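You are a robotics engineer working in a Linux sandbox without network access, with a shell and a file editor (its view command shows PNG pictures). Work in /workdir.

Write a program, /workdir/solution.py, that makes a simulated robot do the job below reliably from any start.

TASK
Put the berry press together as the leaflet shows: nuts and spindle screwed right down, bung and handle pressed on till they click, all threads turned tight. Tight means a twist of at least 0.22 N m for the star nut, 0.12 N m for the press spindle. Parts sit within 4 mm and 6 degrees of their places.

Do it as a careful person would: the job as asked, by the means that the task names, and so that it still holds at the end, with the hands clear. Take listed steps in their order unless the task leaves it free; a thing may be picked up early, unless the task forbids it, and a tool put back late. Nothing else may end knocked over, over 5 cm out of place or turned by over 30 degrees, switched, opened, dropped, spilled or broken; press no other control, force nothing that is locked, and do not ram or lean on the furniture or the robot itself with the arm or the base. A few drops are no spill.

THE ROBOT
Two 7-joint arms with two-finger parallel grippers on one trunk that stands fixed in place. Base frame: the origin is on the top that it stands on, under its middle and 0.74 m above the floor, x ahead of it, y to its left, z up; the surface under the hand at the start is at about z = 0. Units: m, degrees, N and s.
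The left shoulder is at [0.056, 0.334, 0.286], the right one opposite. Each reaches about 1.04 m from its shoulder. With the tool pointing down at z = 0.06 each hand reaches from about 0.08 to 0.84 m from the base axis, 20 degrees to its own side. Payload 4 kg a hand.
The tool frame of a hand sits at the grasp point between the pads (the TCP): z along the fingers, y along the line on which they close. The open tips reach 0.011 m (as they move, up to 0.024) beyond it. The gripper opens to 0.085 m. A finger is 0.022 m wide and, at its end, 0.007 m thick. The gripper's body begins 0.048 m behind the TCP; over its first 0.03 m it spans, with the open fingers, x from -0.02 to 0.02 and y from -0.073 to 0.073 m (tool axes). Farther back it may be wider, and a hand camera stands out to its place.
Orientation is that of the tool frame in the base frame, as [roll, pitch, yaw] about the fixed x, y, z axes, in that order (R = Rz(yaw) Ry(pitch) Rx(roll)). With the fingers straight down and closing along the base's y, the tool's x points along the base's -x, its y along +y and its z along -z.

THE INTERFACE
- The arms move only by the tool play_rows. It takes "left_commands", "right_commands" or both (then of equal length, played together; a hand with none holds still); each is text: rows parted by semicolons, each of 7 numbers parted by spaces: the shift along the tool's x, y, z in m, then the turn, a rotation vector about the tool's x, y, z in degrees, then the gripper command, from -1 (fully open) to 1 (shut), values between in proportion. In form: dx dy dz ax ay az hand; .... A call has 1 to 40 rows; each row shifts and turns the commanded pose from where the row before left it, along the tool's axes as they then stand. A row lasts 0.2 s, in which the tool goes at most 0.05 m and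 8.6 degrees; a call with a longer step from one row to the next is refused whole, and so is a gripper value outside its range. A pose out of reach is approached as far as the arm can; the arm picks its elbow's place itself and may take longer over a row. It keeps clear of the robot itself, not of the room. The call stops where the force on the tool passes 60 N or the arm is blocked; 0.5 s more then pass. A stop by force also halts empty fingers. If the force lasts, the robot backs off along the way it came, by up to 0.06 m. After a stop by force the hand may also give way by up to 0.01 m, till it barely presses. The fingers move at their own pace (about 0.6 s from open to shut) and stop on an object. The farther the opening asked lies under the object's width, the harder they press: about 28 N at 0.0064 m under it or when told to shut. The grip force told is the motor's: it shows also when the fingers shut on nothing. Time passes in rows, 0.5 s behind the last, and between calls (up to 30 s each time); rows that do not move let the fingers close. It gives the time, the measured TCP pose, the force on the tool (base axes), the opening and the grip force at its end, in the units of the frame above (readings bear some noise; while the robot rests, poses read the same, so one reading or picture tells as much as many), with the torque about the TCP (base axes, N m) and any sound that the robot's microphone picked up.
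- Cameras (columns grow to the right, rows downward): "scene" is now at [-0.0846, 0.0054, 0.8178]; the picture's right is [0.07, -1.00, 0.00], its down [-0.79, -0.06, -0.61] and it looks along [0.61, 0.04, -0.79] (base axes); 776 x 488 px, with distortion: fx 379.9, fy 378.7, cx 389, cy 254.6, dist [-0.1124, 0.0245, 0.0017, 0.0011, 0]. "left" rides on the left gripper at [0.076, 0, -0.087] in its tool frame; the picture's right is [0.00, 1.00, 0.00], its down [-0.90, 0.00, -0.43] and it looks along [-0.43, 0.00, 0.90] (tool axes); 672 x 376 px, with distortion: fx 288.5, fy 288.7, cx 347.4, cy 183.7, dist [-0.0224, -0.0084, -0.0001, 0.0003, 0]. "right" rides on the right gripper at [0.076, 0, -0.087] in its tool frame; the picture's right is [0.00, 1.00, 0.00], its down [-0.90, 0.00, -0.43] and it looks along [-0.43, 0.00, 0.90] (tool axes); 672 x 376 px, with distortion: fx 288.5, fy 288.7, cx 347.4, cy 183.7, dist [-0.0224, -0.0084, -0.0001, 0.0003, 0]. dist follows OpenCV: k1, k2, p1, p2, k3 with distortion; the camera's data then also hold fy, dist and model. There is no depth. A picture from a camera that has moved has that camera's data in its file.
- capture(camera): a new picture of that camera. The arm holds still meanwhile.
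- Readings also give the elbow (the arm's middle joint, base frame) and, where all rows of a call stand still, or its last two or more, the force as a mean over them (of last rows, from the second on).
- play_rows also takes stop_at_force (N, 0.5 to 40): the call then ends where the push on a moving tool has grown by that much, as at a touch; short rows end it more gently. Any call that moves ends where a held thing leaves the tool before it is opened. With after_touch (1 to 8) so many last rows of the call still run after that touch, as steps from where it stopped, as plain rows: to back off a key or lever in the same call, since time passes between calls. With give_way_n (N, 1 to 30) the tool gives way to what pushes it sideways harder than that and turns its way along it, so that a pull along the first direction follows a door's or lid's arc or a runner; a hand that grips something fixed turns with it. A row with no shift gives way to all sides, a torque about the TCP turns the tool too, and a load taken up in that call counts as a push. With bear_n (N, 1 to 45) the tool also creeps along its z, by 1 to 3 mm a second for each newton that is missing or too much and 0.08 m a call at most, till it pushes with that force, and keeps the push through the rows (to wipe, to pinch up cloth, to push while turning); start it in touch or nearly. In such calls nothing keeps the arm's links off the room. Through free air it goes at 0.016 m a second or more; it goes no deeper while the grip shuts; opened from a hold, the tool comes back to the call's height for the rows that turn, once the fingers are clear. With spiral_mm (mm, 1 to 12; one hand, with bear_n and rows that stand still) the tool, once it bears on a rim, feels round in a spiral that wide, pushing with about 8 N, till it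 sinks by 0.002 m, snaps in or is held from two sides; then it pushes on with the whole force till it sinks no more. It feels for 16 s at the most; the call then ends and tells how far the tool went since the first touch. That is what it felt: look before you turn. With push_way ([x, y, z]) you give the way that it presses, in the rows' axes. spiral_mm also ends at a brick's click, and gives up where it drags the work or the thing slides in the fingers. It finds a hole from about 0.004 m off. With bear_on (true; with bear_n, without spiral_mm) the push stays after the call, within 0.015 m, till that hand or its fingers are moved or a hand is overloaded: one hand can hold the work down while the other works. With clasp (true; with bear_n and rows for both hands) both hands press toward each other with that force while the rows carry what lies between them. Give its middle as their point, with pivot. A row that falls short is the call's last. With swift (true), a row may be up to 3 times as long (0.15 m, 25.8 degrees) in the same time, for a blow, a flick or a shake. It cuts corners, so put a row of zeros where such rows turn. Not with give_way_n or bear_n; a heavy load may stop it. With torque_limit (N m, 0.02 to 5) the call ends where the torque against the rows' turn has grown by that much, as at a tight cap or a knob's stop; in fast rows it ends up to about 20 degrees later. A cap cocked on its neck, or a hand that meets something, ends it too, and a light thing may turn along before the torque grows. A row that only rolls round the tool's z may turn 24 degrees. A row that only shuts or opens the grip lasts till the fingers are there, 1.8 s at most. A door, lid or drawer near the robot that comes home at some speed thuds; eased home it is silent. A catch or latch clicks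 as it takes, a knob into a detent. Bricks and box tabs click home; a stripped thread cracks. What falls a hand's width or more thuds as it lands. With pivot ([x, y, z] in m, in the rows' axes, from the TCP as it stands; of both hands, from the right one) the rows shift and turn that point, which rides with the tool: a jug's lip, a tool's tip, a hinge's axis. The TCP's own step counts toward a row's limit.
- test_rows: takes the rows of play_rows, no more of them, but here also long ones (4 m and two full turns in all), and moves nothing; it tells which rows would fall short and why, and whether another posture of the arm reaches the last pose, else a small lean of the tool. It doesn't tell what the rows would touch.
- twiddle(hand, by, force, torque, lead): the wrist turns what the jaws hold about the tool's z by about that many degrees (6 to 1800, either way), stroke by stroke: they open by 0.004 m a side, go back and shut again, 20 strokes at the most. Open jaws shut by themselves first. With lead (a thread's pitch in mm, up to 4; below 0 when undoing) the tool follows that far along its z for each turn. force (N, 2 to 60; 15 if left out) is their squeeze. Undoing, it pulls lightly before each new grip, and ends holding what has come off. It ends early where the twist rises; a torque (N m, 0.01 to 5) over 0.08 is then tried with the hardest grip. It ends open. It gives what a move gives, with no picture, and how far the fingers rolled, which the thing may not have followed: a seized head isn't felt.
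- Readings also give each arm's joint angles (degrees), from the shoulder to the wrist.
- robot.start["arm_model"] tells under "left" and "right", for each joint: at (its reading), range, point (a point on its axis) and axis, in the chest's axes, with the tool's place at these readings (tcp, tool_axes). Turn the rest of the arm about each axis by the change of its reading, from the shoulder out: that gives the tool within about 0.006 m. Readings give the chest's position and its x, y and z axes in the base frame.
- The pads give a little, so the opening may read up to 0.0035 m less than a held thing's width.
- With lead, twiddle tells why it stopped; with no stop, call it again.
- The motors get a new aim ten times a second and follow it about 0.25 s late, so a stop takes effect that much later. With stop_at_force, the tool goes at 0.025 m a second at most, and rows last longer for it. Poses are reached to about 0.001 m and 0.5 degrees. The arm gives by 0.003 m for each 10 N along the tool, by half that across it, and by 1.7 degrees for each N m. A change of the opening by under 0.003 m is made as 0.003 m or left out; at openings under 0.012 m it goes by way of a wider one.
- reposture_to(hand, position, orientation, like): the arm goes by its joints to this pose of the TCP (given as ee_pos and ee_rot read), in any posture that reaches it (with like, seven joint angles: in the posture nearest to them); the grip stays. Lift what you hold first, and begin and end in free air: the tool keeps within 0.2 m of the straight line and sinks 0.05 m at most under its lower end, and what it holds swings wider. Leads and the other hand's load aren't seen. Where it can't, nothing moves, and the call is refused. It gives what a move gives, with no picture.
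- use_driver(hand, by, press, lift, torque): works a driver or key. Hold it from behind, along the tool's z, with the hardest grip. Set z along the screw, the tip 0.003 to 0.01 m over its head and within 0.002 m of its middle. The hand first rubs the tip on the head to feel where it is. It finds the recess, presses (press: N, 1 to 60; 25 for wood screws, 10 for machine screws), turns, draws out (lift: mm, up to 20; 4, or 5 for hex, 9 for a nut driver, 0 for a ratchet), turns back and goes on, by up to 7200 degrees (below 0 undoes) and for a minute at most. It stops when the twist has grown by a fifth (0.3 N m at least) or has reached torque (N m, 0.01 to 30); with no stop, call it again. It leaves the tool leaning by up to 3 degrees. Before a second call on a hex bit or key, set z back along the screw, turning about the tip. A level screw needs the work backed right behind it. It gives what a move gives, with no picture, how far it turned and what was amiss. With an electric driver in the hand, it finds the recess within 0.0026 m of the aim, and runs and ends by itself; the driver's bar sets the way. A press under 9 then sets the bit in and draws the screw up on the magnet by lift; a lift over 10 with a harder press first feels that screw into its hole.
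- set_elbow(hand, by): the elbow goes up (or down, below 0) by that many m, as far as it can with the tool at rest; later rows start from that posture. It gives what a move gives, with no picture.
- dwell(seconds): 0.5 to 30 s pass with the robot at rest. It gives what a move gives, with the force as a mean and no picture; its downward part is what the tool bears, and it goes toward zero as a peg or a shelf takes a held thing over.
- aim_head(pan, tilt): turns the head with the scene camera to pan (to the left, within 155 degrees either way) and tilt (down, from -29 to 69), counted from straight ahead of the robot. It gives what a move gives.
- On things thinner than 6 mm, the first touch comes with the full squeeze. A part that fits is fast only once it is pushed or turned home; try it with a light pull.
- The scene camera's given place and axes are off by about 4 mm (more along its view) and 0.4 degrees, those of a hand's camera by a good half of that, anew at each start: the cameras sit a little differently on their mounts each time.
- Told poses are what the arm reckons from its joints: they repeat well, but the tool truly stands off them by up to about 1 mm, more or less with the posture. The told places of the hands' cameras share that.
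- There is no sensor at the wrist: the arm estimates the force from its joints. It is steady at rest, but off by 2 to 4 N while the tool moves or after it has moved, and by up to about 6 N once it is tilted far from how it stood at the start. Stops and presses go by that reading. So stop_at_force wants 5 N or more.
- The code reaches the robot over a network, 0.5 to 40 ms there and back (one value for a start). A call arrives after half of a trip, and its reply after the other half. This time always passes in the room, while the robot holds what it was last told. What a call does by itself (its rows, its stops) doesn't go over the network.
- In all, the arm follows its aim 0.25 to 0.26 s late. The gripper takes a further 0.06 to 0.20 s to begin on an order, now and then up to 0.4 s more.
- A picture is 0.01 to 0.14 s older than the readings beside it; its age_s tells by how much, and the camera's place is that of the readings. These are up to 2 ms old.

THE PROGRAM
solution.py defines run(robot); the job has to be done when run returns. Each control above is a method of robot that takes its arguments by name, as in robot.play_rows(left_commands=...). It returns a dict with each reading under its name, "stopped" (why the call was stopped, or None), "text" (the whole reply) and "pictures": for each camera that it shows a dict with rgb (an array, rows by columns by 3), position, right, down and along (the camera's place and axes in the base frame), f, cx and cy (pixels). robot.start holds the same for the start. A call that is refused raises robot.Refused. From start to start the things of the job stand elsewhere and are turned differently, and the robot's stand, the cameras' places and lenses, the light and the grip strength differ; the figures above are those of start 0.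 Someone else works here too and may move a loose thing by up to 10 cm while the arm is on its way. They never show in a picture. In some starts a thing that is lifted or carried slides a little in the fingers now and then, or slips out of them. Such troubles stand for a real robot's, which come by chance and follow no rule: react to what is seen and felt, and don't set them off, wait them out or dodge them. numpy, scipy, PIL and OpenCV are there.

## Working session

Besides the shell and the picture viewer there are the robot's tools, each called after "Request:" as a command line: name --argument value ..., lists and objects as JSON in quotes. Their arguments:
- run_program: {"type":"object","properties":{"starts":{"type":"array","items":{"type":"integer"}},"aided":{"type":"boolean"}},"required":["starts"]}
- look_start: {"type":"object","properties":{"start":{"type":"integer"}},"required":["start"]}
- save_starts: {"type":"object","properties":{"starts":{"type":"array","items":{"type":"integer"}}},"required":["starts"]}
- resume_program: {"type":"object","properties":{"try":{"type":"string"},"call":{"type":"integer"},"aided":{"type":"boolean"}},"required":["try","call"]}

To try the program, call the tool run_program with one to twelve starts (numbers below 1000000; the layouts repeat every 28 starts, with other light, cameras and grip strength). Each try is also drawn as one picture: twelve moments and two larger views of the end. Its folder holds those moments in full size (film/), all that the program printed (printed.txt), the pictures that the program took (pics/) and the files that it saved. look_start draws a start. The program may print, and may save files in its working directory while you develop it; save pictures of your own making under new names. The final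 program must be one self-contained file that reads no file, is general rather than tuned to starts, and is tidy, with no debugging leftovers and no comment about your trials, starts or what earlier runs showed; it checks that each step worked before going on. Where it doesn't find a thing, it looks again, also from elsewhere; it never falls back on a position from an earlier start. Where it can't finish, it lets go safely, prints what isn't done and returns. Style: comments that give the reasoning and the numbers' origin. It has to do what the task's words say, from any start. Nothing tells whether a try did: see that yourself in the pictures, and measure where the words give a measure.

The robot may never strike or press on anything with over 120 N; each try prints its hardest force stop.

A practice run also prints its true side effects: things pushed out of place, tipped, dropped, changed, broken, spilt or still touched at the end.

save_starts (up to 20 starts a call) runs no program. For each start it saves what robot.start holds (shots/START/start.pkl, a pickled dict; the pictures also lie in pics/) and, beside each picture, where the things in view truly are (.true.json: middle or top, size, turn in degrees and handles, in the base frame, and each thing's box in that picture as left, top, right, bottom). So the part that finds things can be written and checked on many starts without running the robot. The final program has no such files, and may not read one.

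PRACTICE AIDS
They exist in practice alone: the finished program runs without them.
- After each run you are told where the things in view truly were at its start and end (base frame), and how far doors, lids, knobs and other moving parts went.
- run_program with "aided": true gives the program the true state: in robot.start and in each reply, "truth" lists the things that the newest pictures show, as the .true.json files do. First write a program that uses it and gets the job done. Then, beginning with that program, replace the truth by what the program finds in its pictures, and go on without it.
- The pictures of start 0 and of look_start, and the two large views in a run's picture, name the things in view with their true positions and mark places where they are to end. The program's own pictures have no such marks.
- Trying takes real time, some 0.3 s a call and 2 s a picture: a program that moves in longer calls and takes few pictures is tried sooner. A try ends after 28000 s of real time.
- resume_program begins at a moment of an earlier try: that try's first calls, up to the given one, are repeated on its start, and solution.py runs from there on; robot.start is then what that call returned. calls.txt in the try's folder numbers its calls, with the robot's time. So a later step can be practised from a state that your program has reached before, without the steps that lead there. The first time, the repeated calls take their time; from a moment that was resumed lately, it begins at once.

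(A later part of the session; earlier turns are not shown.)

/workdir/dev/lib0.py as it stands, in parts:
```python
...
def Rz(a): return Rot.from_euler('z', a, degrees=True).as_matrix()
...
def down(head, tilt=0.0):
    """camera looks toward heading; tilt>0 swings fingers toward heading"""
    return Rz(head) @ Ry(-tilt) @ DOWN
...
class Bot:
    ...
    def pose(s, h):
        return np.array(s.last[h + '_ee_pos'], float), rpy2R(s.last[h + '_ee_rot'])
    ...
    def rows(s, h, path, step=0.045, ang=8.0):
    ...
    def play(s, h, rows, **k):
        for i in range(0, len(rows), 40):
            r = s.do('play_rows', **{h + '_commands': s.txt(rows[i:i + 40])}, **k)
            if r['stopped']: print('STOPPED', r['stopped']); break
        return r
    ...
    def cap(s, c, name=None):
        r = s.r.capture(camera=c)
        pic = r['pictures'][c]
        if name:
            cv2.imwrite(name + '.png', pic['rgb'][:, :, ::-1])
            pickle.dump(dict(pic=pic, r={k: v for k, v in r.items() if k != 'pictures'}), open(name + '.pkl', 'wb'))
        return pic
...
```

View /workdir/tmp/a.png

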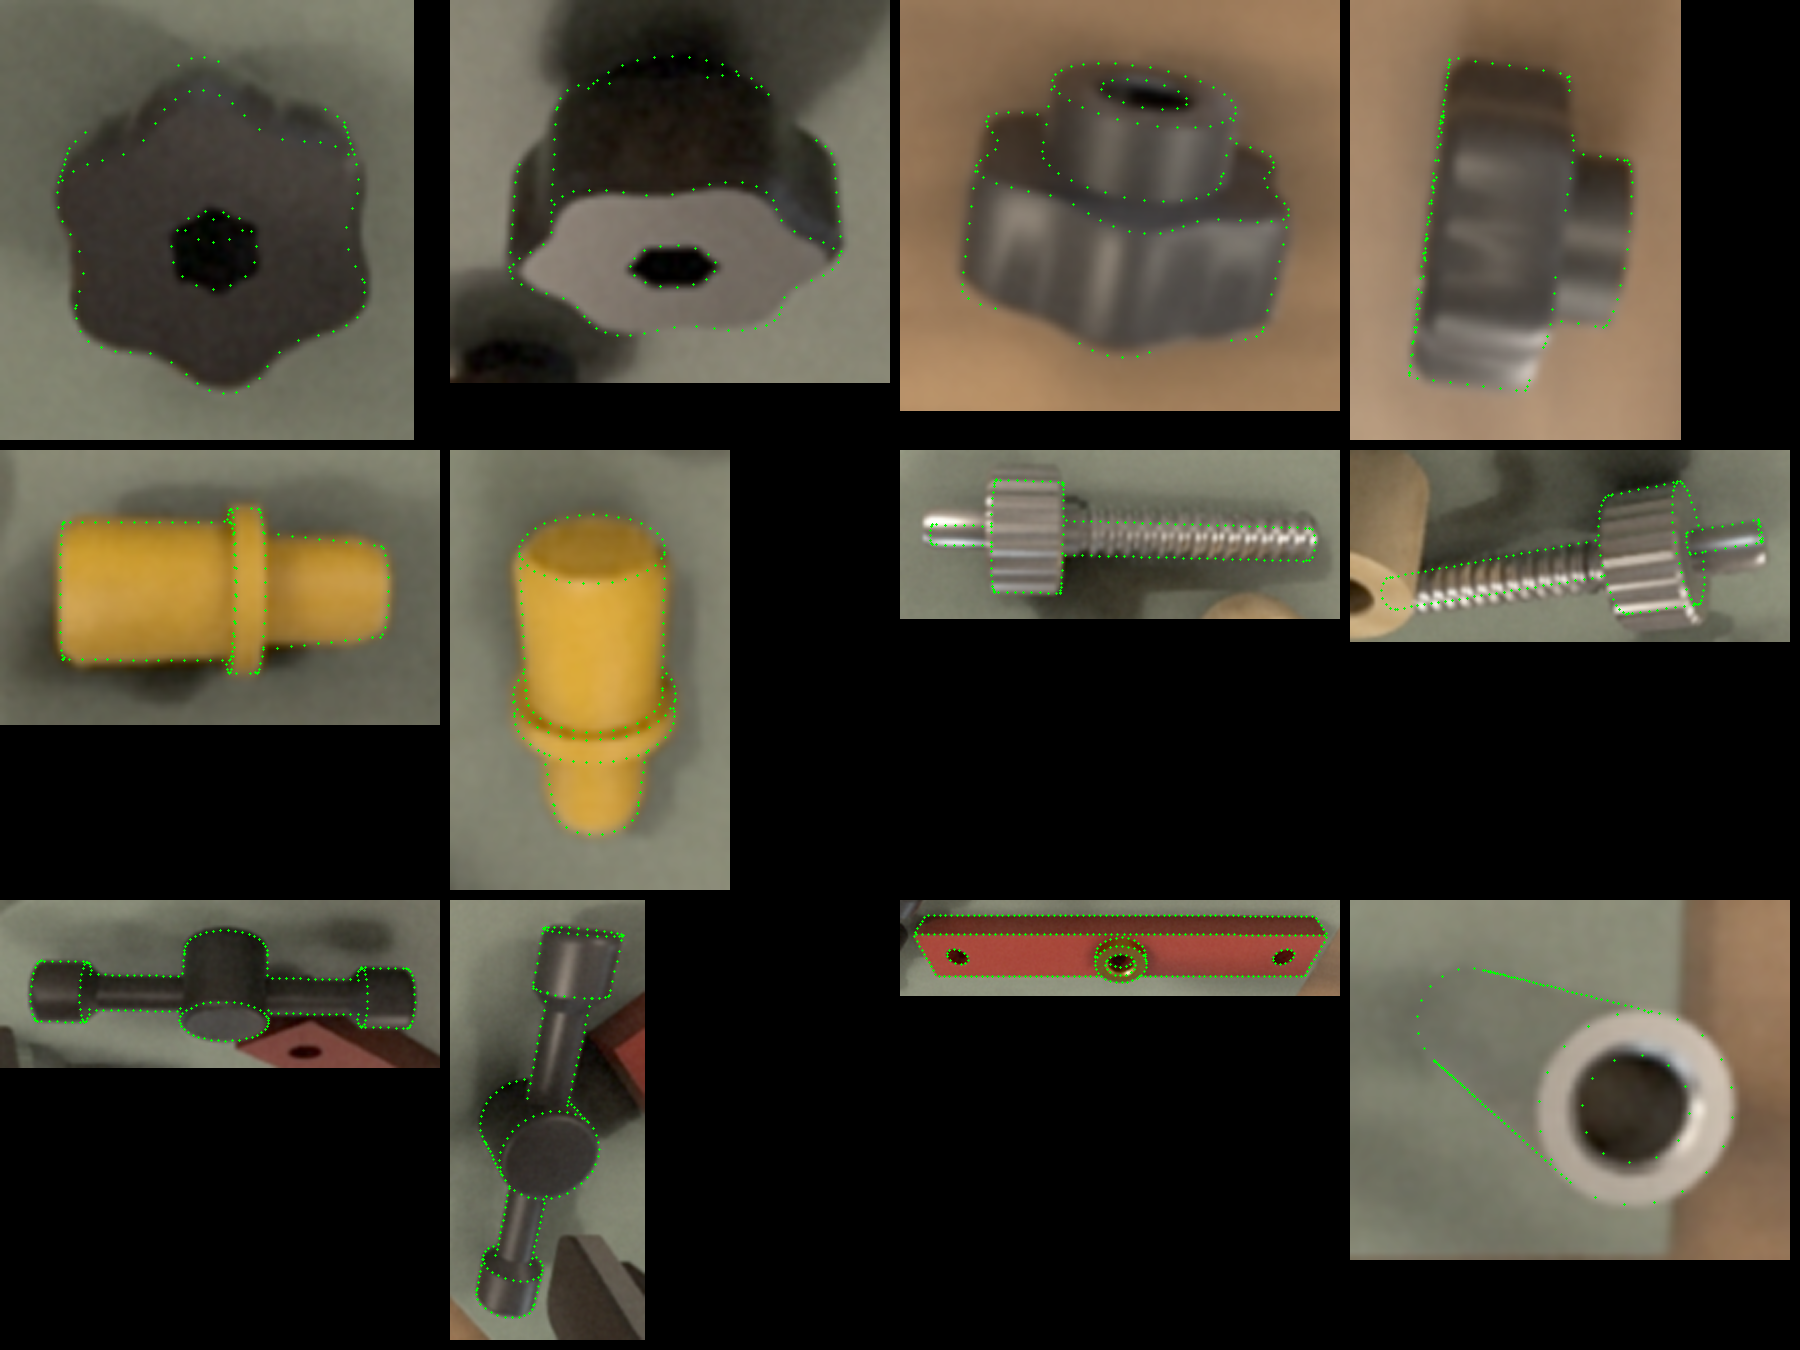

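```bash
cd /workdir; cat > dev/lib2.py <<'E'
import builtins
def quiet(f, *a, **k):
    global print
    print = lambda *a, **k: None
    try: return f(*a, **k)
    finally: print = builtins.print
def rep(b, h, tag):
    r = b.last; t = r['text'].split('\n')
    extra = [l for l in t if not l.startswith(('left_', 'right_', 'chest', 'head', 'clock', 'left j', 'right j'))]
    print(tag, 't', r['clock'], r[h + '_ee_pos'], r[h + '_ee_rot'], 'F', r[h + '_force'], 'T', r[h + '_ft_torque'], 'gap', r[h + '_finger_gap'], r[h + '_gripper_force'], extra)
def frame(z, x):
    z = np.array(z, float); z /= np.linalg.norm(z); x = np.array(x, float); x = x - z * (x @ z); x /= np.linalg.norm(x)
    return np.c_[x, np.cross(z, x), z]
def G(b, h, p, R):
    if not quiet(goto, b, h, p, R): print('REFUSED', h, p)
def M(b, h, p, R=None, **k):
    quiet(b.move, h, np.array(p), R, **k)
def GAP(b, h, g): quiet(b.gap, h, g)
def settle(b, h): b.play(h, [[0] * 6 + [b.grip[h]]] * 3)
def shot(b, h, name):
    settle(b, h); pic = b.cap(h, name); p, R = b.pose(h)
    pickle.dump(dict(pic=pic, p=p, R=R, gap=b.last[h + '_finger_gap']), open(name + '.pkl', 'wb'))
BC = np.array([.4434, .0313, 0]); BR = Rz(96.9)
def B(x, y, z): return BC + BR @ [x, y, z]
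def pick(b, h, p, R, gap, tag, up=0.12):
    p = np.array(p); G(b, h, [p[0], p[1], max(.25, p[2] + .06)], R); GAP(b, h, gap)
    M(b, h, p + [0, 0, .03], R); M(b, h, p, R, step=.01); settle(b, h); GAP(b, h, 0); rep(b, h, tag + ' grip')
    M(b, h, p + [0, 0, up], R); shot(b, h, tag + '_held'); rep(b, h, tag + ' up')
E
cat > dev/e6.py <<'E'
def run(robot):
    b = Bot(robot)
    G(b, 'right', [0.5, -0.3, 0.3], down(-90))
    a = np.array([.62, .78, -.05]); a /= np.linalg.norm(a); o = np.array([.5739, .3495, .0183])
    R = frame([0, 0, -1], -a * [1, 1, 0]); c = o + a * .002
    pick(b, 'left', [c[0], c[1], .009 + .0015 + .0245], R, .026, 'bung', .2)
    p0 = np.array([c[0], c[1], .035]); oL = R.T @ (o - p0); aL = R.T @ a
    RL = frame([0, -1, -1], [0, 1, -1]); pL = np.array([.62, .03, .22])
    G(b, 'left', pL, RL); shot(b, 'left', 'bung_held2')
    o = pL + RL @ oL; a = RL @ aL
    RR = frame(-a, [-1, 0, 0]); pR = o + a * (.019 + .0245)
    G(b, 'right', pR + a * .12, RR); GAP(b, 'right', .026); M(b, 'right', pR + a * .04, RR); shot(b, 'right', 'ho0'); rep(b, 'right', 'pre')
    M(b, 'right', pR, RR, step=.01); shot(b, 'right', 'ho1'); rep(b, 'right', 'at'); print(pR)
    GAP(b, 'right', 0); rep(b, 'right', 'shut'); rep(b, 'left', 'shut')
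    GAP(b, 'left', .03); M(b, 'left', pL - RL[:, 2] * .1, RL); shot(b, 'right', 'ho2'); rep(b, 'right', 'free')
    G(b, 'left', [.5, .35, .3], down(0))
    R = down(-83); t = B(0, -.077, .041)
    G(b, 'right', t + [0, 0, .22], R); M(b, 'right', t + [0, 0, .0435 + .01], R); shot(b, 'right', 'ins0'); rep(b, 'right', 'above')
    M(b, 'right', t + [0, 0, .0435 - .025], R, step=.002, stop_at_force=6); rep(b, 'right', 'touch'); shot(b, 'right', 'ins1')
    b.play('right', [[0] * 6 + [1]] * 10, bear_n=15); rep(b, 'right', 'bear15')
    b.play('right', [[0] * 6 + [1]] * 10, bear_n=25); rep(b, 'right', 'bear25'); shot(b, 'right', 'ins2')
    GAP(b, 'right', .03); M(b, 'right', t + [0, 0, .22], R)
E
cat dev/lib0.py dev/lib1.py dev/lib2.py dev/e6.py > solution.py
```

```text
(no output)
```

Request:
run_program --starts '[0]' --aided true

```text
start 0: the program ran to its end; ended at 69 s after 40 calls; force stops 0; side effects: none; picture: runs/009_start0/film.png
truly, at the start (base frame, m): berry press base middle [0.462, 0.033, 0.089], turned 97.0 degrees; drain plate middle [0.643, -0.177, 0.024], turned -88.0 degrees; press basket middle [0.682, -0.336, 0.052], turned -51.0 degrees; wooden ram middle [0.43, -0.251, 0.055], turned -146.0 degrees; press yoke middle [0.529, 0.319, 0.02], turned 97.0 degrees; spacer sleeve middle [0.436, 0.231, 0.075], turned 95.0 degrees; spacer sleeve middle [0.43, 0.3, 0.075], turned 95.0 degrees; star nut middle [0.635, 0.249, 0.02], turned 95.0 degrees; star nut middle [0.661, 0.322, 0.02], turned -131.0 degrees; press spindle middle [0.434, 0.421, 0.021], turned -64.0 degrees; press handle middle [0.554, 0.483, 0.021], turned -34.0 degrees; outlet bung middle [0.583, 0.365, 0.018], turned 51.0 degrees; berry press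 leaflet middle [0.202, -0.041, 0.133], turned 101.0 degrees; press fittings board middle [0.526, 0.349, 0.02], turned 95.0 degrees; press parts board middle [0.538, -0.266, 0.005], turned 96.0 degrees
truly, at the end (base frame, m): berry press base middle [0.462, 0.033, 0.089], turned 97.0 degrees; drain plate middle [0.643, -0.177, 0.024], turned -88.0 degrees; press basket middle [0.682, -0.336, 0.052], turned -51.0 degrees; wooden ram middle [0.43, -0.251, 0.055], turned -146.0 degrees; press yoke middle [0.529, 0.319, 0.02], turned 97.0 degrees; spacer sleeve middle [0.436, 0.231, 0.075], turned 95.0 degrees; spacer sleeve middle [0.43, 0.3, 0.075], turned 95.0 degrees; star nut middle [0.635, 0.249, 0.02], turned 95.0 degrees; star nut middle [0.661, 0.322, 0.02], turned -131.0 degrees; press spindle middle [0.438, 0.423, 0.021], turned 3.0 degrees; press handle middle [0.554, 0.483, 0.021], turned -34.0 degrees; outlet bung middle [0.556, 0.42, 0.018], turned -10.0 degrees; press fittings board middle [0.526, 0.349, 0.02], turned 95.0 degrees; berry press leaflet middle [0.202, -0.041, 0.133], turned 101.0 degrees; press parts board middle [0.538, -0.266, 0.005], turned 96.0 degrees
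bung grip t 12.7 [0.5749, 0.3514, 0.0352] [179.9, 0.0, -128.5] F [0.1, -0.4, 0.0] T [0.06, 0.02, -0.07] gap 0.012 27.7 []
bung up t 15.5 [0.5741, 0.352, 0.2349] [-179.8, 0.2, -128.5] F [-1.7, -0.1, 1.5] T [0.06, -0.32, -0.02] gap 0.012 27.9 []
REFUSED left [0.62 0.03 0.22]
pre t 28.1 [0.62, -0.0426, 0.2628] [132.2, 0.1, 180.0] F [1.7, 0.9, -1.8] T [0.12, 0.03, 0.15] gap 0.0256 0.0 []
at t 30.7 [0.6194, -0.0132, 0.236] [132.2, 0.1, 180.0] F [0.4, 0.2, -1.6] T [0.14, -0.15, 0.0] gap 0.0256 0.0 []
[ 0.62       -0.01265832  0.23595779]
shut t 31.8 [0.6194, -0.0132, 0.2358] [132.2, -0.4, 180.0] F [0.9, 0.1, -0.8] T [0.04, -0.09, 0.07] gap 0.0 23.0 []
shut t 31.8 [0.5741, 0.3521, 0.2349] [-179.8, 0.2, -128.5] F [-1.7, 0.0, 1.9] T [0.04, -0.31, -0.02] gap 0.012 27.8 []
free t 38.2 [0.6194, -0.0133, 0.2359] [132.2, -0.4, 180.0] F [1.0, 0.0, -0.8] T [0.04, -0.07, 0.1] gap 0.0 22.7 []
above t 54.0 [0.5191, 0.0409, 0.0951] [-179.9, -0.2, 96.7] F [-0.6, 1.4, 0.7] T [-0.08, -0.33, 0.09] gap 0.0 22.3 []
touch t 58.2 [0.5189, 0.0414, 0.0661] [-179.8, -0.2, 97.2] F [-0.6, 0.2, 0.3] T [-0.06, -0.3, 0.09] gap 0.0 22.5 ["stopped in row 18 (right hand): the force on the tool changed by as much as was asked; the commanded pose now lies on the row's line, as far along as the tool got"]
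bear15 t 61.8 [0.519, 0.0415, 0.066] [180.0, -0.1, 97.1] F [-5.4, -4.5, 16.0] T [-0.15, -0.18, 0.09] gap 0.0 18.3 []
bear25 t 64.3 [0.519, 0.0415, 0.066] [179.9, -0.1, 97.1] F [-8.1, -6.9, 24.2] T [-0.21, -0.12, 0.09] gap 0.0 17.8 []
```

```bash
cd /workdir; cat >> dev/lib2.py <<'E'
def G(b, h, p, R):
    if not quiet(goto, b, h, p, R): raise Exception('refused %s %s' % (h, p))
def find_handover(b, gL, gRs, at):
    """gL: (R,p) of the left tool in the part frame; gRs: the same for the right tool."""
    best = None; rng = np.random.default_rng(0)
    for Rp in Rot.random(1500, rng).as_matrix():
        RL = Rp @ gL[0]
        if RL[2, 2] > -0.2 or RL[1, 2] > -0.2: continue
        qL, mL = b.arms['left'].best(at + Rp @ gL[1], RL, np.array(b.last['left_joint angles']))
        for g in gRs:
            RR = Rp @ g[0]
            if RR[2, 2] > -0.2 or RR[1, 2] < 0.2: continue
            qR, mR = b.arms['right'].best(at + Rp @ g[1], RR, np.array(b.last['right_joint angles']))
            c = np.abs(qL - b.last['left_joint angles']).max() + np.abs(qR - b.last['right_joint angles']).max() + 20 * max(0, 20 - min(mL, mR))
            if best is None or c < best[0]: best = (c, Rp, g, mL, mR)
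    print('handover', best[0], best[1][:, 2].round(2), best[3:]); return best[1], best[2]
def handover(b, gL, gRs, gapR, gapL, tag):
    at = np.array([.6, .03, .24]); Rp, g = find_handover(b, gL, gRs, at)
    RL, pL, RR, pR = Rp @ gL[0], at + Rp @ gL[1], Rp @ g[0], at + Rp @ g[1]; a = -RR[:, 2]
    G(b, 'left', pL, RL)
    G(b, 'right', pR + a * .12, RR); GAP(b, 'right', gapR); M(b, 'right', pR + a * .04, RR); shot(b, 'right', tag + 'ho0'); rep(b, 'right', 'pre')
    M(b, 'right', pR, RR, step=.01); shot(b, 'right', tag + 'ho1'); rep(b, 'right', 'at'); print(pR)
    GAP(b, 'right', 0); rep(b, 'right', 'shut'); rep(b, 'left', 'shut')
    GAP(b, 'left', gapL); M(b, 'left', pL - RL[:, 2] * .1, RL); shot(b, 'right', tag + 'ho2'); rep(b, 'right', 'free')
    G(b, 'left', [.5, .35, .3], down(60))
E
python3 - <<'E'
s=open('/workdir/dev/e6.py').read()
a=s.index("    p0 = np.array"); e=s.index("    R = down(-83)")
s=s[:a]+"""    p0 = np.array([c[0], c[1], .035]); Rp = frame(a, [0, 0, 1])
    gL = (Rp.T @ R, Rp.T @ (p0 - o))
    handover(b, gL, [(frame([0, 0, -1], [0, s, 0]), np.array([0, 0, .0435])) for s in (1, -1)], .026, .03, 'bung')
"""+s[e:]
open('/workdir/dev/e6.py','w').write(s)
E
cat dev/lib0.py dev/lib1.py dev/lib2.py dev/e6.py > solution.py
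```

```text
(no output)
```

Request:
run_program --starts '[0]' --aided true

```text
start 0: the program crashed; ended at 21 s after 12 calls; force stops 0; side effects: press bung is still touched; picture: runs/010_start0/film.png
truly, at the start (base frame, m): berry press base middle [0.462, 0.033, 0.089], turned 97.0 degrees; drain plate middle [0.643, -0.177, 0.024], turned -88.0 degrees; press basket middle [0.682, -0.336, 0.052], turned -51.0 degrees; wooden ram middle [0.43, -0.251, 0.055], turned -146.0 degrees; press yoke middle [0.529, 0.319, 0.02], turned 97.0 degrees; spacer sleeve middle [0.436, 0.231, 0.075], turned 95.0 degrees; spacer sleeve middle [0.43, 0.3, 0.075], turned 95.0 degrees; star nut middle [0.635, 0.249, 0.02], turned 95.0 degrees; star nut middle [0.661, 0.322, 0.02], turned -131.0 degrees; press spindle middle [0.434, 0.421, 0.021], turned -64.0 degrees; press handle middle [0.554, 0.483, 0.021], turned -34.0 degrees; outlet bung middle [0.583, 0.365, 0.018], turned 51.0 degrees; berry press leaflet middle [0.202, -0.041, 0.133], turned 101.0 degrees; press fittings board middle [0.526, 0.349, 0.02], turned 95.0 degrees; press parts board middle [0.538, -0.266, 0.005], turned 96.0 degrees
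truly, at the end (base frame, m): berry press base middle [0.462, 0.033, 0.089], turned 97.0 degrees; drain plate middle [0.643, -0.177, 0.024], turned -88.0 degrees; press basket middle [0.682, -0.336, 0.052], turned -51.0 degrees; wooden ram middle [0.43, -0.251, 0.055], turned -146.0 degrees; press yoke middle [0.529, 0.319, 0.02], turned 97.0 degrees; spacer sleeve middle [0.436, 0.231, 0.075], turned 95.0 degrees; spacer sleeve middle [0.43, 0.3, 0.075], turned 95.0 degrees; star nut middle [0.635, 0.249, 0.02], turned 95.0 degrees; star nut middle [0.661, 0.322, 0.02], turned -131.0 degrees; press spindle middle [0.434, 0.421, 0.021], turned -66.0 degrees; press handle middle [0.554, 0.483, 0.021], turned -34.0 degrees; outlet bung middle [0.606, 0.02, 0.252], turned 157.0 degrees; press parts board middle [0.538, -0.266, 0.005], turned 96.0 degrees; press fittings board middle [0.526, 0.349, 0.02], turned 95.0 degrees; berry press leaflet middle [0.202, -0.041, 0.133], turned 101.0 degrees; yellow t-shirt middle [0.279, -0.568, 0.032], its own corners (two of the hem, then the upper outer ends) [[0.275, -0.489, 0.001], [0.283, -0.561, 0.001], [0.181, -0.617, 0.001], [0.356, -0.513, 0.001]], the middle of its top edge [0.257, -0.652, 0.005], 21% lying open
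bung grip t 12.7 [0.5749, 0.3514, 0.0352] [179.9, 0.0, -128.5] F [0.1, -0.4, 0.0] T [0.06, 0.02, -0.07] gap 0.012 27.7 []
bung up t 15.5 [0.5741, 0.352, 0.2349] [-179.8, 0.2, -128.5] F [-1.7, -0.1, 1.5] T [0.06, -0.32, -0.02] gap 0.012 27.9 []
handover 134.47469493332989 [ 0.36 -0.66  0.66] (np.float64(30.984363682364588), np.float64(21.212135758259123))
Traceback (most recent call last):
  File "solution.py", line 182, in run
    handover(b, gL, [(frame([0, 0, -1], [0, s, 0]), np.array([0, 0, .0435])) for s in (1, -1)], .026, .03, 'bung')
    ~~~~~~~~^^^^^^^^^^^^^^^^^^^^^^^^^^^^^^^^^^^^^^^^^^^^^^^^^^^^^^^^^^^^^^^^^^^^^^^^^^^^^^^^^^^^^^^^^^^^^^^^^^^^^^
  File "solution.py", line 169, in handover
    G(b, 'right', pR + a * .12, RR); GAP(b, 'right', gapR); M(b, 'right', pR + a * .04, RR); shot(b, 'right', tag + 'ho0'); rep(b, 'right', 'pre')
    ~^^^^^^^^^^^^^^^^^^^^^^^^^^^^^^
  File "solution.py", line 150, in G
    if not quiet(goto, b, h, p, R): raise Exception('refused %s %s' % (h, p))
                                    ^^^^^^^^^^^^^^^^^^^^^^^^^^^^^^^^^^^^^^^^^
Exception: refused right [ 0.65817688 -0.07772747  0.34836279]
```

```bash
cd /workdir; python3 - <<'E'
s=open('/workdir/dev/lib2.py').read()
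s=s.replace("            c = np.abs(qL","            mR = min(mR, b.arms['right'].best(at + Rp @ g[1] - RR[:, 2] * .13, RR, qR)[1])\n            c = np.abs(qL").replace("at = np.array([.6, .03, .24])","at = np.array([.56, .03, .26])")
open('/workdir/dev/lib2.py','w').write(s)
s=open('/workdir/dev/lib1.py').read()
s=s.replace("print('REFUSED'","builtins.print('REFUSED'")
open('/workdir/dev/lib1.py','w').write(s)
E
cat dev/lib0.py dev/lib1.py dev/lib2.py dev/e6.py > solution.py
```

```text
(no output)
```

Request:
run_program --starts '[0]'

```text
start 0: the program ran to its end; ended at 60 s after 38 calls; force stops 0; side effects: none; picture: runs/011_start0/film.png
truly, at the start (base frame, m): berry press base middle [0.462, 0.033, 0.089], turned 97.0 degrees; drain plate middle [0.643, -0.177, 0.024], turned -88.0 degrees; press basket middle [0.682, -0.336, 0.052], turned -51.0 degrees; wooden ram middle [0.43, -0.251, 0.055], turned -146.0 degrees; press yoke middle [0.529, 0.319, 0.02], turned 97.0 degrees; spacer sleeve middle [0.436, 0.231, 0.075], turned 95.0 degrees; spacer sleeve middle [0.43, 0.3, 0.075], turned 95.0 degrees; star nut middle [0.635, 0.249, 0.02], turned 95.0 degrees; star nut middle [0.661, 0.322, 0.02], turned -131.0 degrees; press spindle middle [0.434, 0.421, 0.021], turned -64.0 degrees; press handle middle [0.554, 0.483, 0.021], turned -34.0 degrees; outlet bung middle [0.583, 0.365, 0.018], turned 51.0 degrees; berry press leaflet middle [0.202, -0.041, 0.133], turned 101.0 degrees; press fittings board middle [0.526, 0.349, 0.02], turned 95.0 degrees; press parts board middle [0.538, -0.266, 0.005], turned 96.0 degrees
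truly, at the end (base frame, m): berry press base middle [0.462, 0.033, 0.089], turned 97.0 degrees; drain plate middle [0.643, -0.177, 0.024], turned -88.0 degrees; press basket middle [0.682, -0.336, 0.052], turned -51.0 degrees; wooden ram middle [0.43, -0.251, 0.055], turned -146.0 degrees; press yoke middle [0.529, 0.319, 0.02], turned 97.0 degrees; spacer sleeve middle [0.436, 0.231, 0.075], turned 95.0 degrees; spacer sleeve middle [0.43, 0.3, 0.075], turned 95.0 degrees; star nut middle [0.635, 0.249, 0.02], turned 95.0 degrees; star nut middle [0.661, 0.322, 0.02], turned -131.0 degrees; press spindle middle [0.434, 0.421, 0.021], turned -66.0 degrees; press handle middle [0.554, 0.483, 0.021], turned -34.0 degrees; outlet bung middle [0.52, 0.041, 0.046], turned -167.0 degrees; press fittings board middle [0.526, 0.349, 0.02], turned 95.0 degrees; berry press leaflet middle [0.202, -0.041, 0.133], turned 101.0 degrees; press parts board middle [0.538, -0.266, 0.005], turned 96.0 degrees
bung grip t 12.7 [0.5749, 0.3514, 0.0352] [179.9, 0.0, -128.5] F [0.1, -0.4, 0.0] T [0.06, 0.02, -0.07] gap 0.012 27.7 []
bung up t 15.5 [0.5741, 0.352, 0.2349] [-179.8, 0.2, -128.5] F [-1.7, -0.1, 1.5] T [0.06, -0.32, -0.02] gap 0.012 27.9 []
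handover 144.97081510754282 [ 0.17 -0.65  0.74] (np.float64(20.02984488945029), np.float64(24.16068594233289))
pre t 28.0 [0.5748, -0.0247, 0.3218] [-140.1, -14.5, 31.3] F [0.9, 1.3, -2.1] T [0.03, 0.09, 0.09] gap 0.0256 0.1 []
at t 30.6 [0.5675, 0.0023, 0.2923] [-140.3, -15.0, 31.8] F [-0.6, 0.6, -1.1] T [-0.16, -0.24, -0.06] gap 0.0256 0.0 []
[0.56748318 0.00187602 0.29233101]
shut t 31.6 [0.5674, 0.0024, 0.2925] [-140.3, -15.0, 31.8] F [-0.7, 0.6, -0.5] T [0.03, 0.02, 0.03] gap 0.0164 27.9 []
shut t 31.6 [0.551, 0.0391, 0.2711] [156.7, 50.7, 103.4] F [-1.2, -0.5, 0.2] T [0.18, 0.1, 0.12] gap 0.012 27.8 []
free t 34.7 [0.5675, 0.0024, 0.2923] [-140.3, -15.0, 31.9] F [-0.7, 1.2, -0.9] T [-0.23, 0.01, -0.04] gap 0.0164 27.8 []
above t 46.1 [0.5188, 0.0398, 0.0941] [-179.8, 0.1, 97.0] F [-0.7, -1.0, 0.5] T [0.1, -0.21, -0.06] gap 0.0164 27.5 []
touch t 48.8 [0.5207, 0.04, 0.079] [179.9, 0.1, 97.0] F [0.4, -0.3, 0.7] T [0.26, -0.22, 0.16] gap 0.0164 27.7 ["stopped in row 11 (right hand): the force on the tool changed by as much as was asked; the commanded pose now lies on the row's line, as far along as the tool got"]
bear15 t 52.4 [0.5207, 0.04, 0.0719] [179.7, 0.1, 96.9] F [-1.3, -3.0, 13.6] T [-0.22, -0.05, -0.02] gap 0.0164 27.8 ['heard: snap']
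bear25 t 54.9 [0.5209, 0.04, 0.0718] [179.8, -0.1, 97.0] F [-4.9, -6.0, 24.9] T [-0.34, -0.01, -0.02] gap 0.0164 27.6 []
```

```bash
cd /workdir; cat >> dev/lib2.py <<'E'
def fine(b, h, p, R, n=2):
    for k in range(n):
        b.play(h, b.rows(h, [(np.array(p), R)]) + [[0] * 6 + [b.grip[h]]] * 2)
        e = (b.pose(h)[0] - p) * 1000
        if np.abs(e).max() < .35: break
    print('  fine', k, e.round(1))
def put(b, h, p, R, rise, tag, gap, lift=.02):
    p = np.array(p); hi = p + [0, 0, rise]
    G(b, h, [p[0], p[1], max(hi[2] + .02, .3)], R); fine(b, h, hi, R, 3); shot(b, h, tag + '_above'); rep(b, h, tag + ' above')
    M(b, h, p - [0, 0, .008], R, step=.005, stop_at_force=7); rep(b, h, tag + ' down'); print('   expected z', p[2])
    if gap:
        GAP(b, h, gap); M(b, h, [p[0], p[1], .3], R); shot(b, h, tag + '_done')
E
cat > dev/e7.py <<'E'
def run(robot):
    b = Bot(robot); h = 'right'
    R = down(-83)
    pick(b, h, [.6428, -.1772, .009 + .036], R, .04, 'plate', .22)
    put(b, h, B(0, 0, .02 + .036), R, .035, 'plate', .04)
    R = down(-83); d = BR @ [0, -.047, 0]
    pick(b, h, np.array([.6814, -.3358, .009 + .085 - .028 + .024]) + d, R, .035, 'basket', .22)
    put(b, h, B(0, 0, .024 + .081) + d, R, .04, 'basket', .03)
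    pick(b, h, [.4296, -.2508, .009 + .09], R, .045, 'ram', .2)
    put(b, h, B(0, 0, .05 + .09), R, .075, 'ram', .04)
    G(b, h, [.45, -.3, .3], R)
    h = 'left'; R = down(97)
    pick(b, h, [.4361, .2305, .009 + .128], R, .04, 'sl1', .2)
    put(b, h, B(.085, 0, .016 + .128), R, .17, 'sl1', .035)
E
cat dev/lib0.py dev/lib1.py dev/lib2.py dev/e7.py > solution.py
```

```text
(no output)
```

Request:
resume_program --try "011_start0" --call 38

```text
start 0: the program ran to its end; ended at 169 s after 79 calls; force stops 0; side effects: none; picture: runs/012_start0/film.png
truly, at the start (base frame, m): berry press base middle [0.462, 0.033, 0.089], turned 97.0 degrees; drain plate middle [0.643, -0.177, 0.024], turned -88.0 degrees; press basket middle [0.682, -0.336, 0.052], turned -51.0 degrees; wooden ram middle [0.43, -0.251, 0.055], turned -146.0 degrees; press yoke middle [0.529, 0.319, 0.02], turned 97.0 degrees; spacer sleeve middle [0.436, 0.231, 0.075], turned 95.0 degrees; spacer sleeve middle [0.43, 0.3, 0.075], turned 95.0 degrees; star nut middle [0.635, 0.249, 0.02], turned 95.0 degrees; star nut middle [0.661, 0.322, 0.02], turned -131.0 degrees; press spindle middle [0.434, 0.421, 0.021], turned -64.0 degrees; press handle middle [0.554, 0.483, 0.021], turned -34.0 degrees; outlet bung middle [0.583, 0.365, 0.018], turned 51.0 degrees; berry press leaflet middle [0.202, -0.041, 0.133], turned 101.0 degrees; press fittings board middle [0.526, 0.349, 0.02], turned 95.0 degrees; press parts board middle [0.538, -0.266, 0.005], turned 96.0 degrees
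truly, at the end (base frame, m): berry press base middle [0.462, 0.033, 0.089], turned 97.0 degrees; drain plate middle [0.444, 0.032, 0.037], turned -89.0 degrees; press basket middle [0.444, 0.032, 0.071], turned -52.0 degrees; wooden ram middle [0.444, 0.031, 0.098], turned -147.0 degrees; press yoke middle [0.529, 0.319, 0.02], turned 97.0 degrees; spacer sleeve middle [0.433, 0.116, 0.084], turned 95.0 degrees; spacer sleeve middle [0.43, 0.3, 0.075], turned 95.0 degrees; star nut middle [0.635, 0.249, 0.02], turned 95.0 degrees; star nut middle [0.661, 0.322, 0.02], turned -131.0 degrees; press spindle middle [0.438, 0.423, 0.021], turned 2.0 degrees; press handle middle [0.554, 0.483, 0.021], turned -34.0 degrees; outlet bung middle [0.52, 0.041, 0.046], turned -167.0 degrees; press parts board middle [0.538, -0.266, 0.005], turned 96.0 degrees; berry press leaflet middle [0.202, -0.041, 0.133], turned 101.0 degrees; press fittings board middle [0.526, 0.349, 0.02], turned 95.0 degrees; yellow t-shirt middle [0.279, -0.568, 0.032], its own corners (two of the hem, then the upper outer ends) [[0.275, -0.489, 0.001], [0.283, -0.561, 0.001], [0.181, -0.617, 0.001], [0.356, -0.513, 0.001]], the middle of its top edge [0.257, -0.652, 0.005], 21% lying open
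61, -0.2, 0.28] gap 0.022 28.0 []
plate down t 79.7 [0.4428, 0.0322, 0.092] [179.6, -1.5, 97.4] F [-0.1, -1.7, 2.2] T [0.44, -0.18, 0.14] gap 0.022 27.7 ["stopped in row 3 (right hand): the force on the tool changed by as much as was asked; the commanded pose now lies on the row's line, as far along as the tool got"]
   expected z 0.055999999999999994
basket grip t 92.7 [0.7282, -0.331, 0.0894] [179.9, -0.2, 96.9] F [1.0, 0.7, 0.8] T [-0.25, -0.06, 0.21] gap 0.0104 27.6 []
basket up t 96.0 [0.7283, -0.33, 0.284] [179.8, 0.2, 97.0] F [-1.3, 1.4, -2.4] T [-0.22, -0.43, 0.02] gap 0.0104 27.6 []
  fine 2 [-0.3  0.2 -0.5]
basket above t 104.3 [0.4898, 0.0371, 0.1448] [-179.8, -0.1, 96.9] F [-0.4, -0.5, -2.8] T [0.1, -0.35, -0.09] gap 0.01 27.3 []
basket down t 106.8 [0.4903, 0.0377, 0.1085] [180.0, -0.1, 96.9] F [-0.8, -0.4, -1.1] T [0.01, -0.54, 0.14] gap 0.0104 27.8 ["stopped in row 10 (right hand): the force on the tool changed by as much as was asked; the commanded pose now lies on the row's line, as far along as the tool got"]
   expected z 0.10500000000000001
ram grip t 119.9 [0.4295, -0.2516, 0.0989] [179.9, -0.1, 97.0] F [-0.9, -0.5, -0.7] T [-0.13, -0.36, -0.17] gap 0.0236 27.7 []
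ram up t 122.5 [0.4296, -0.2495, 0.2992] [-179.9, 0.4, 97.1] F [-0.1, 1.4, -0.5] T [-0.18, -0.12, 0.04] gap 0.0236 28.0 []
  fine 0 [ 0.1 -0.1  0.3]
ram above t 128.2 [0.4436, 0.0314, 0.2154] [179.9, 0.4, 97.3] F [-0.6, -1.3, 0.2] T [0.19, -0.34, 0.06] gap 0.0236 27.9 []
ram down t 132.2 [0.4439, 0.0309, 0.1422] [180.0, 0.1, 97.0] F [0.6, 0.1, -0.2] T [0.1, -0.06, 0.04] gap 0.0236 28.5 ["stopped in row 17 (right hand): the force on the tool changed by as much as was asked; the commanded pose now lies on the row's line, as far along as the tool got"]
   expected z 0.14
sl1 grip t 148.5 [0.4363, 0.2308, 0.1369] [-179.9, -0.2, -83.0] F [-1.4, -0.8, 0.8] T [0.17, -0.16, 0.04] gap 0.0188 27.8 []
sl1 up t 151.1 [0.4362, 0.2301, 0.3366] [-179.9, 0.2, -83.0] F [-0.5, 0.6, -0.3] T [-0.11, 0.0, -0.13] gap 0.0188 28.1 []
  fine 2 [-0.9  0.3 -0.4]
sl1 above t 157.4 [0.4323, 0.1159, 0.3136] [-179.5, 0.4, -83.0] F [-0.9, -0.5, -0.4] T [0.13, -0.03, -0.02] gap 0.0188 27.9 []
sl1 down t 165.2 [0.4328, 0.1155, 0.1459] [-179.9, 0.1, -83.0] F [-0.4, -0.1, 1.5] T [0.04, 0.01, -0.03] gap 0.0188 27.7 ["stopped in row 36 (left hand): the force on the tool changed by as much as was asked; the commanded pose now lies on the row's line, as far along as the tool got"]
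   expected z 0.14400000000000002
```

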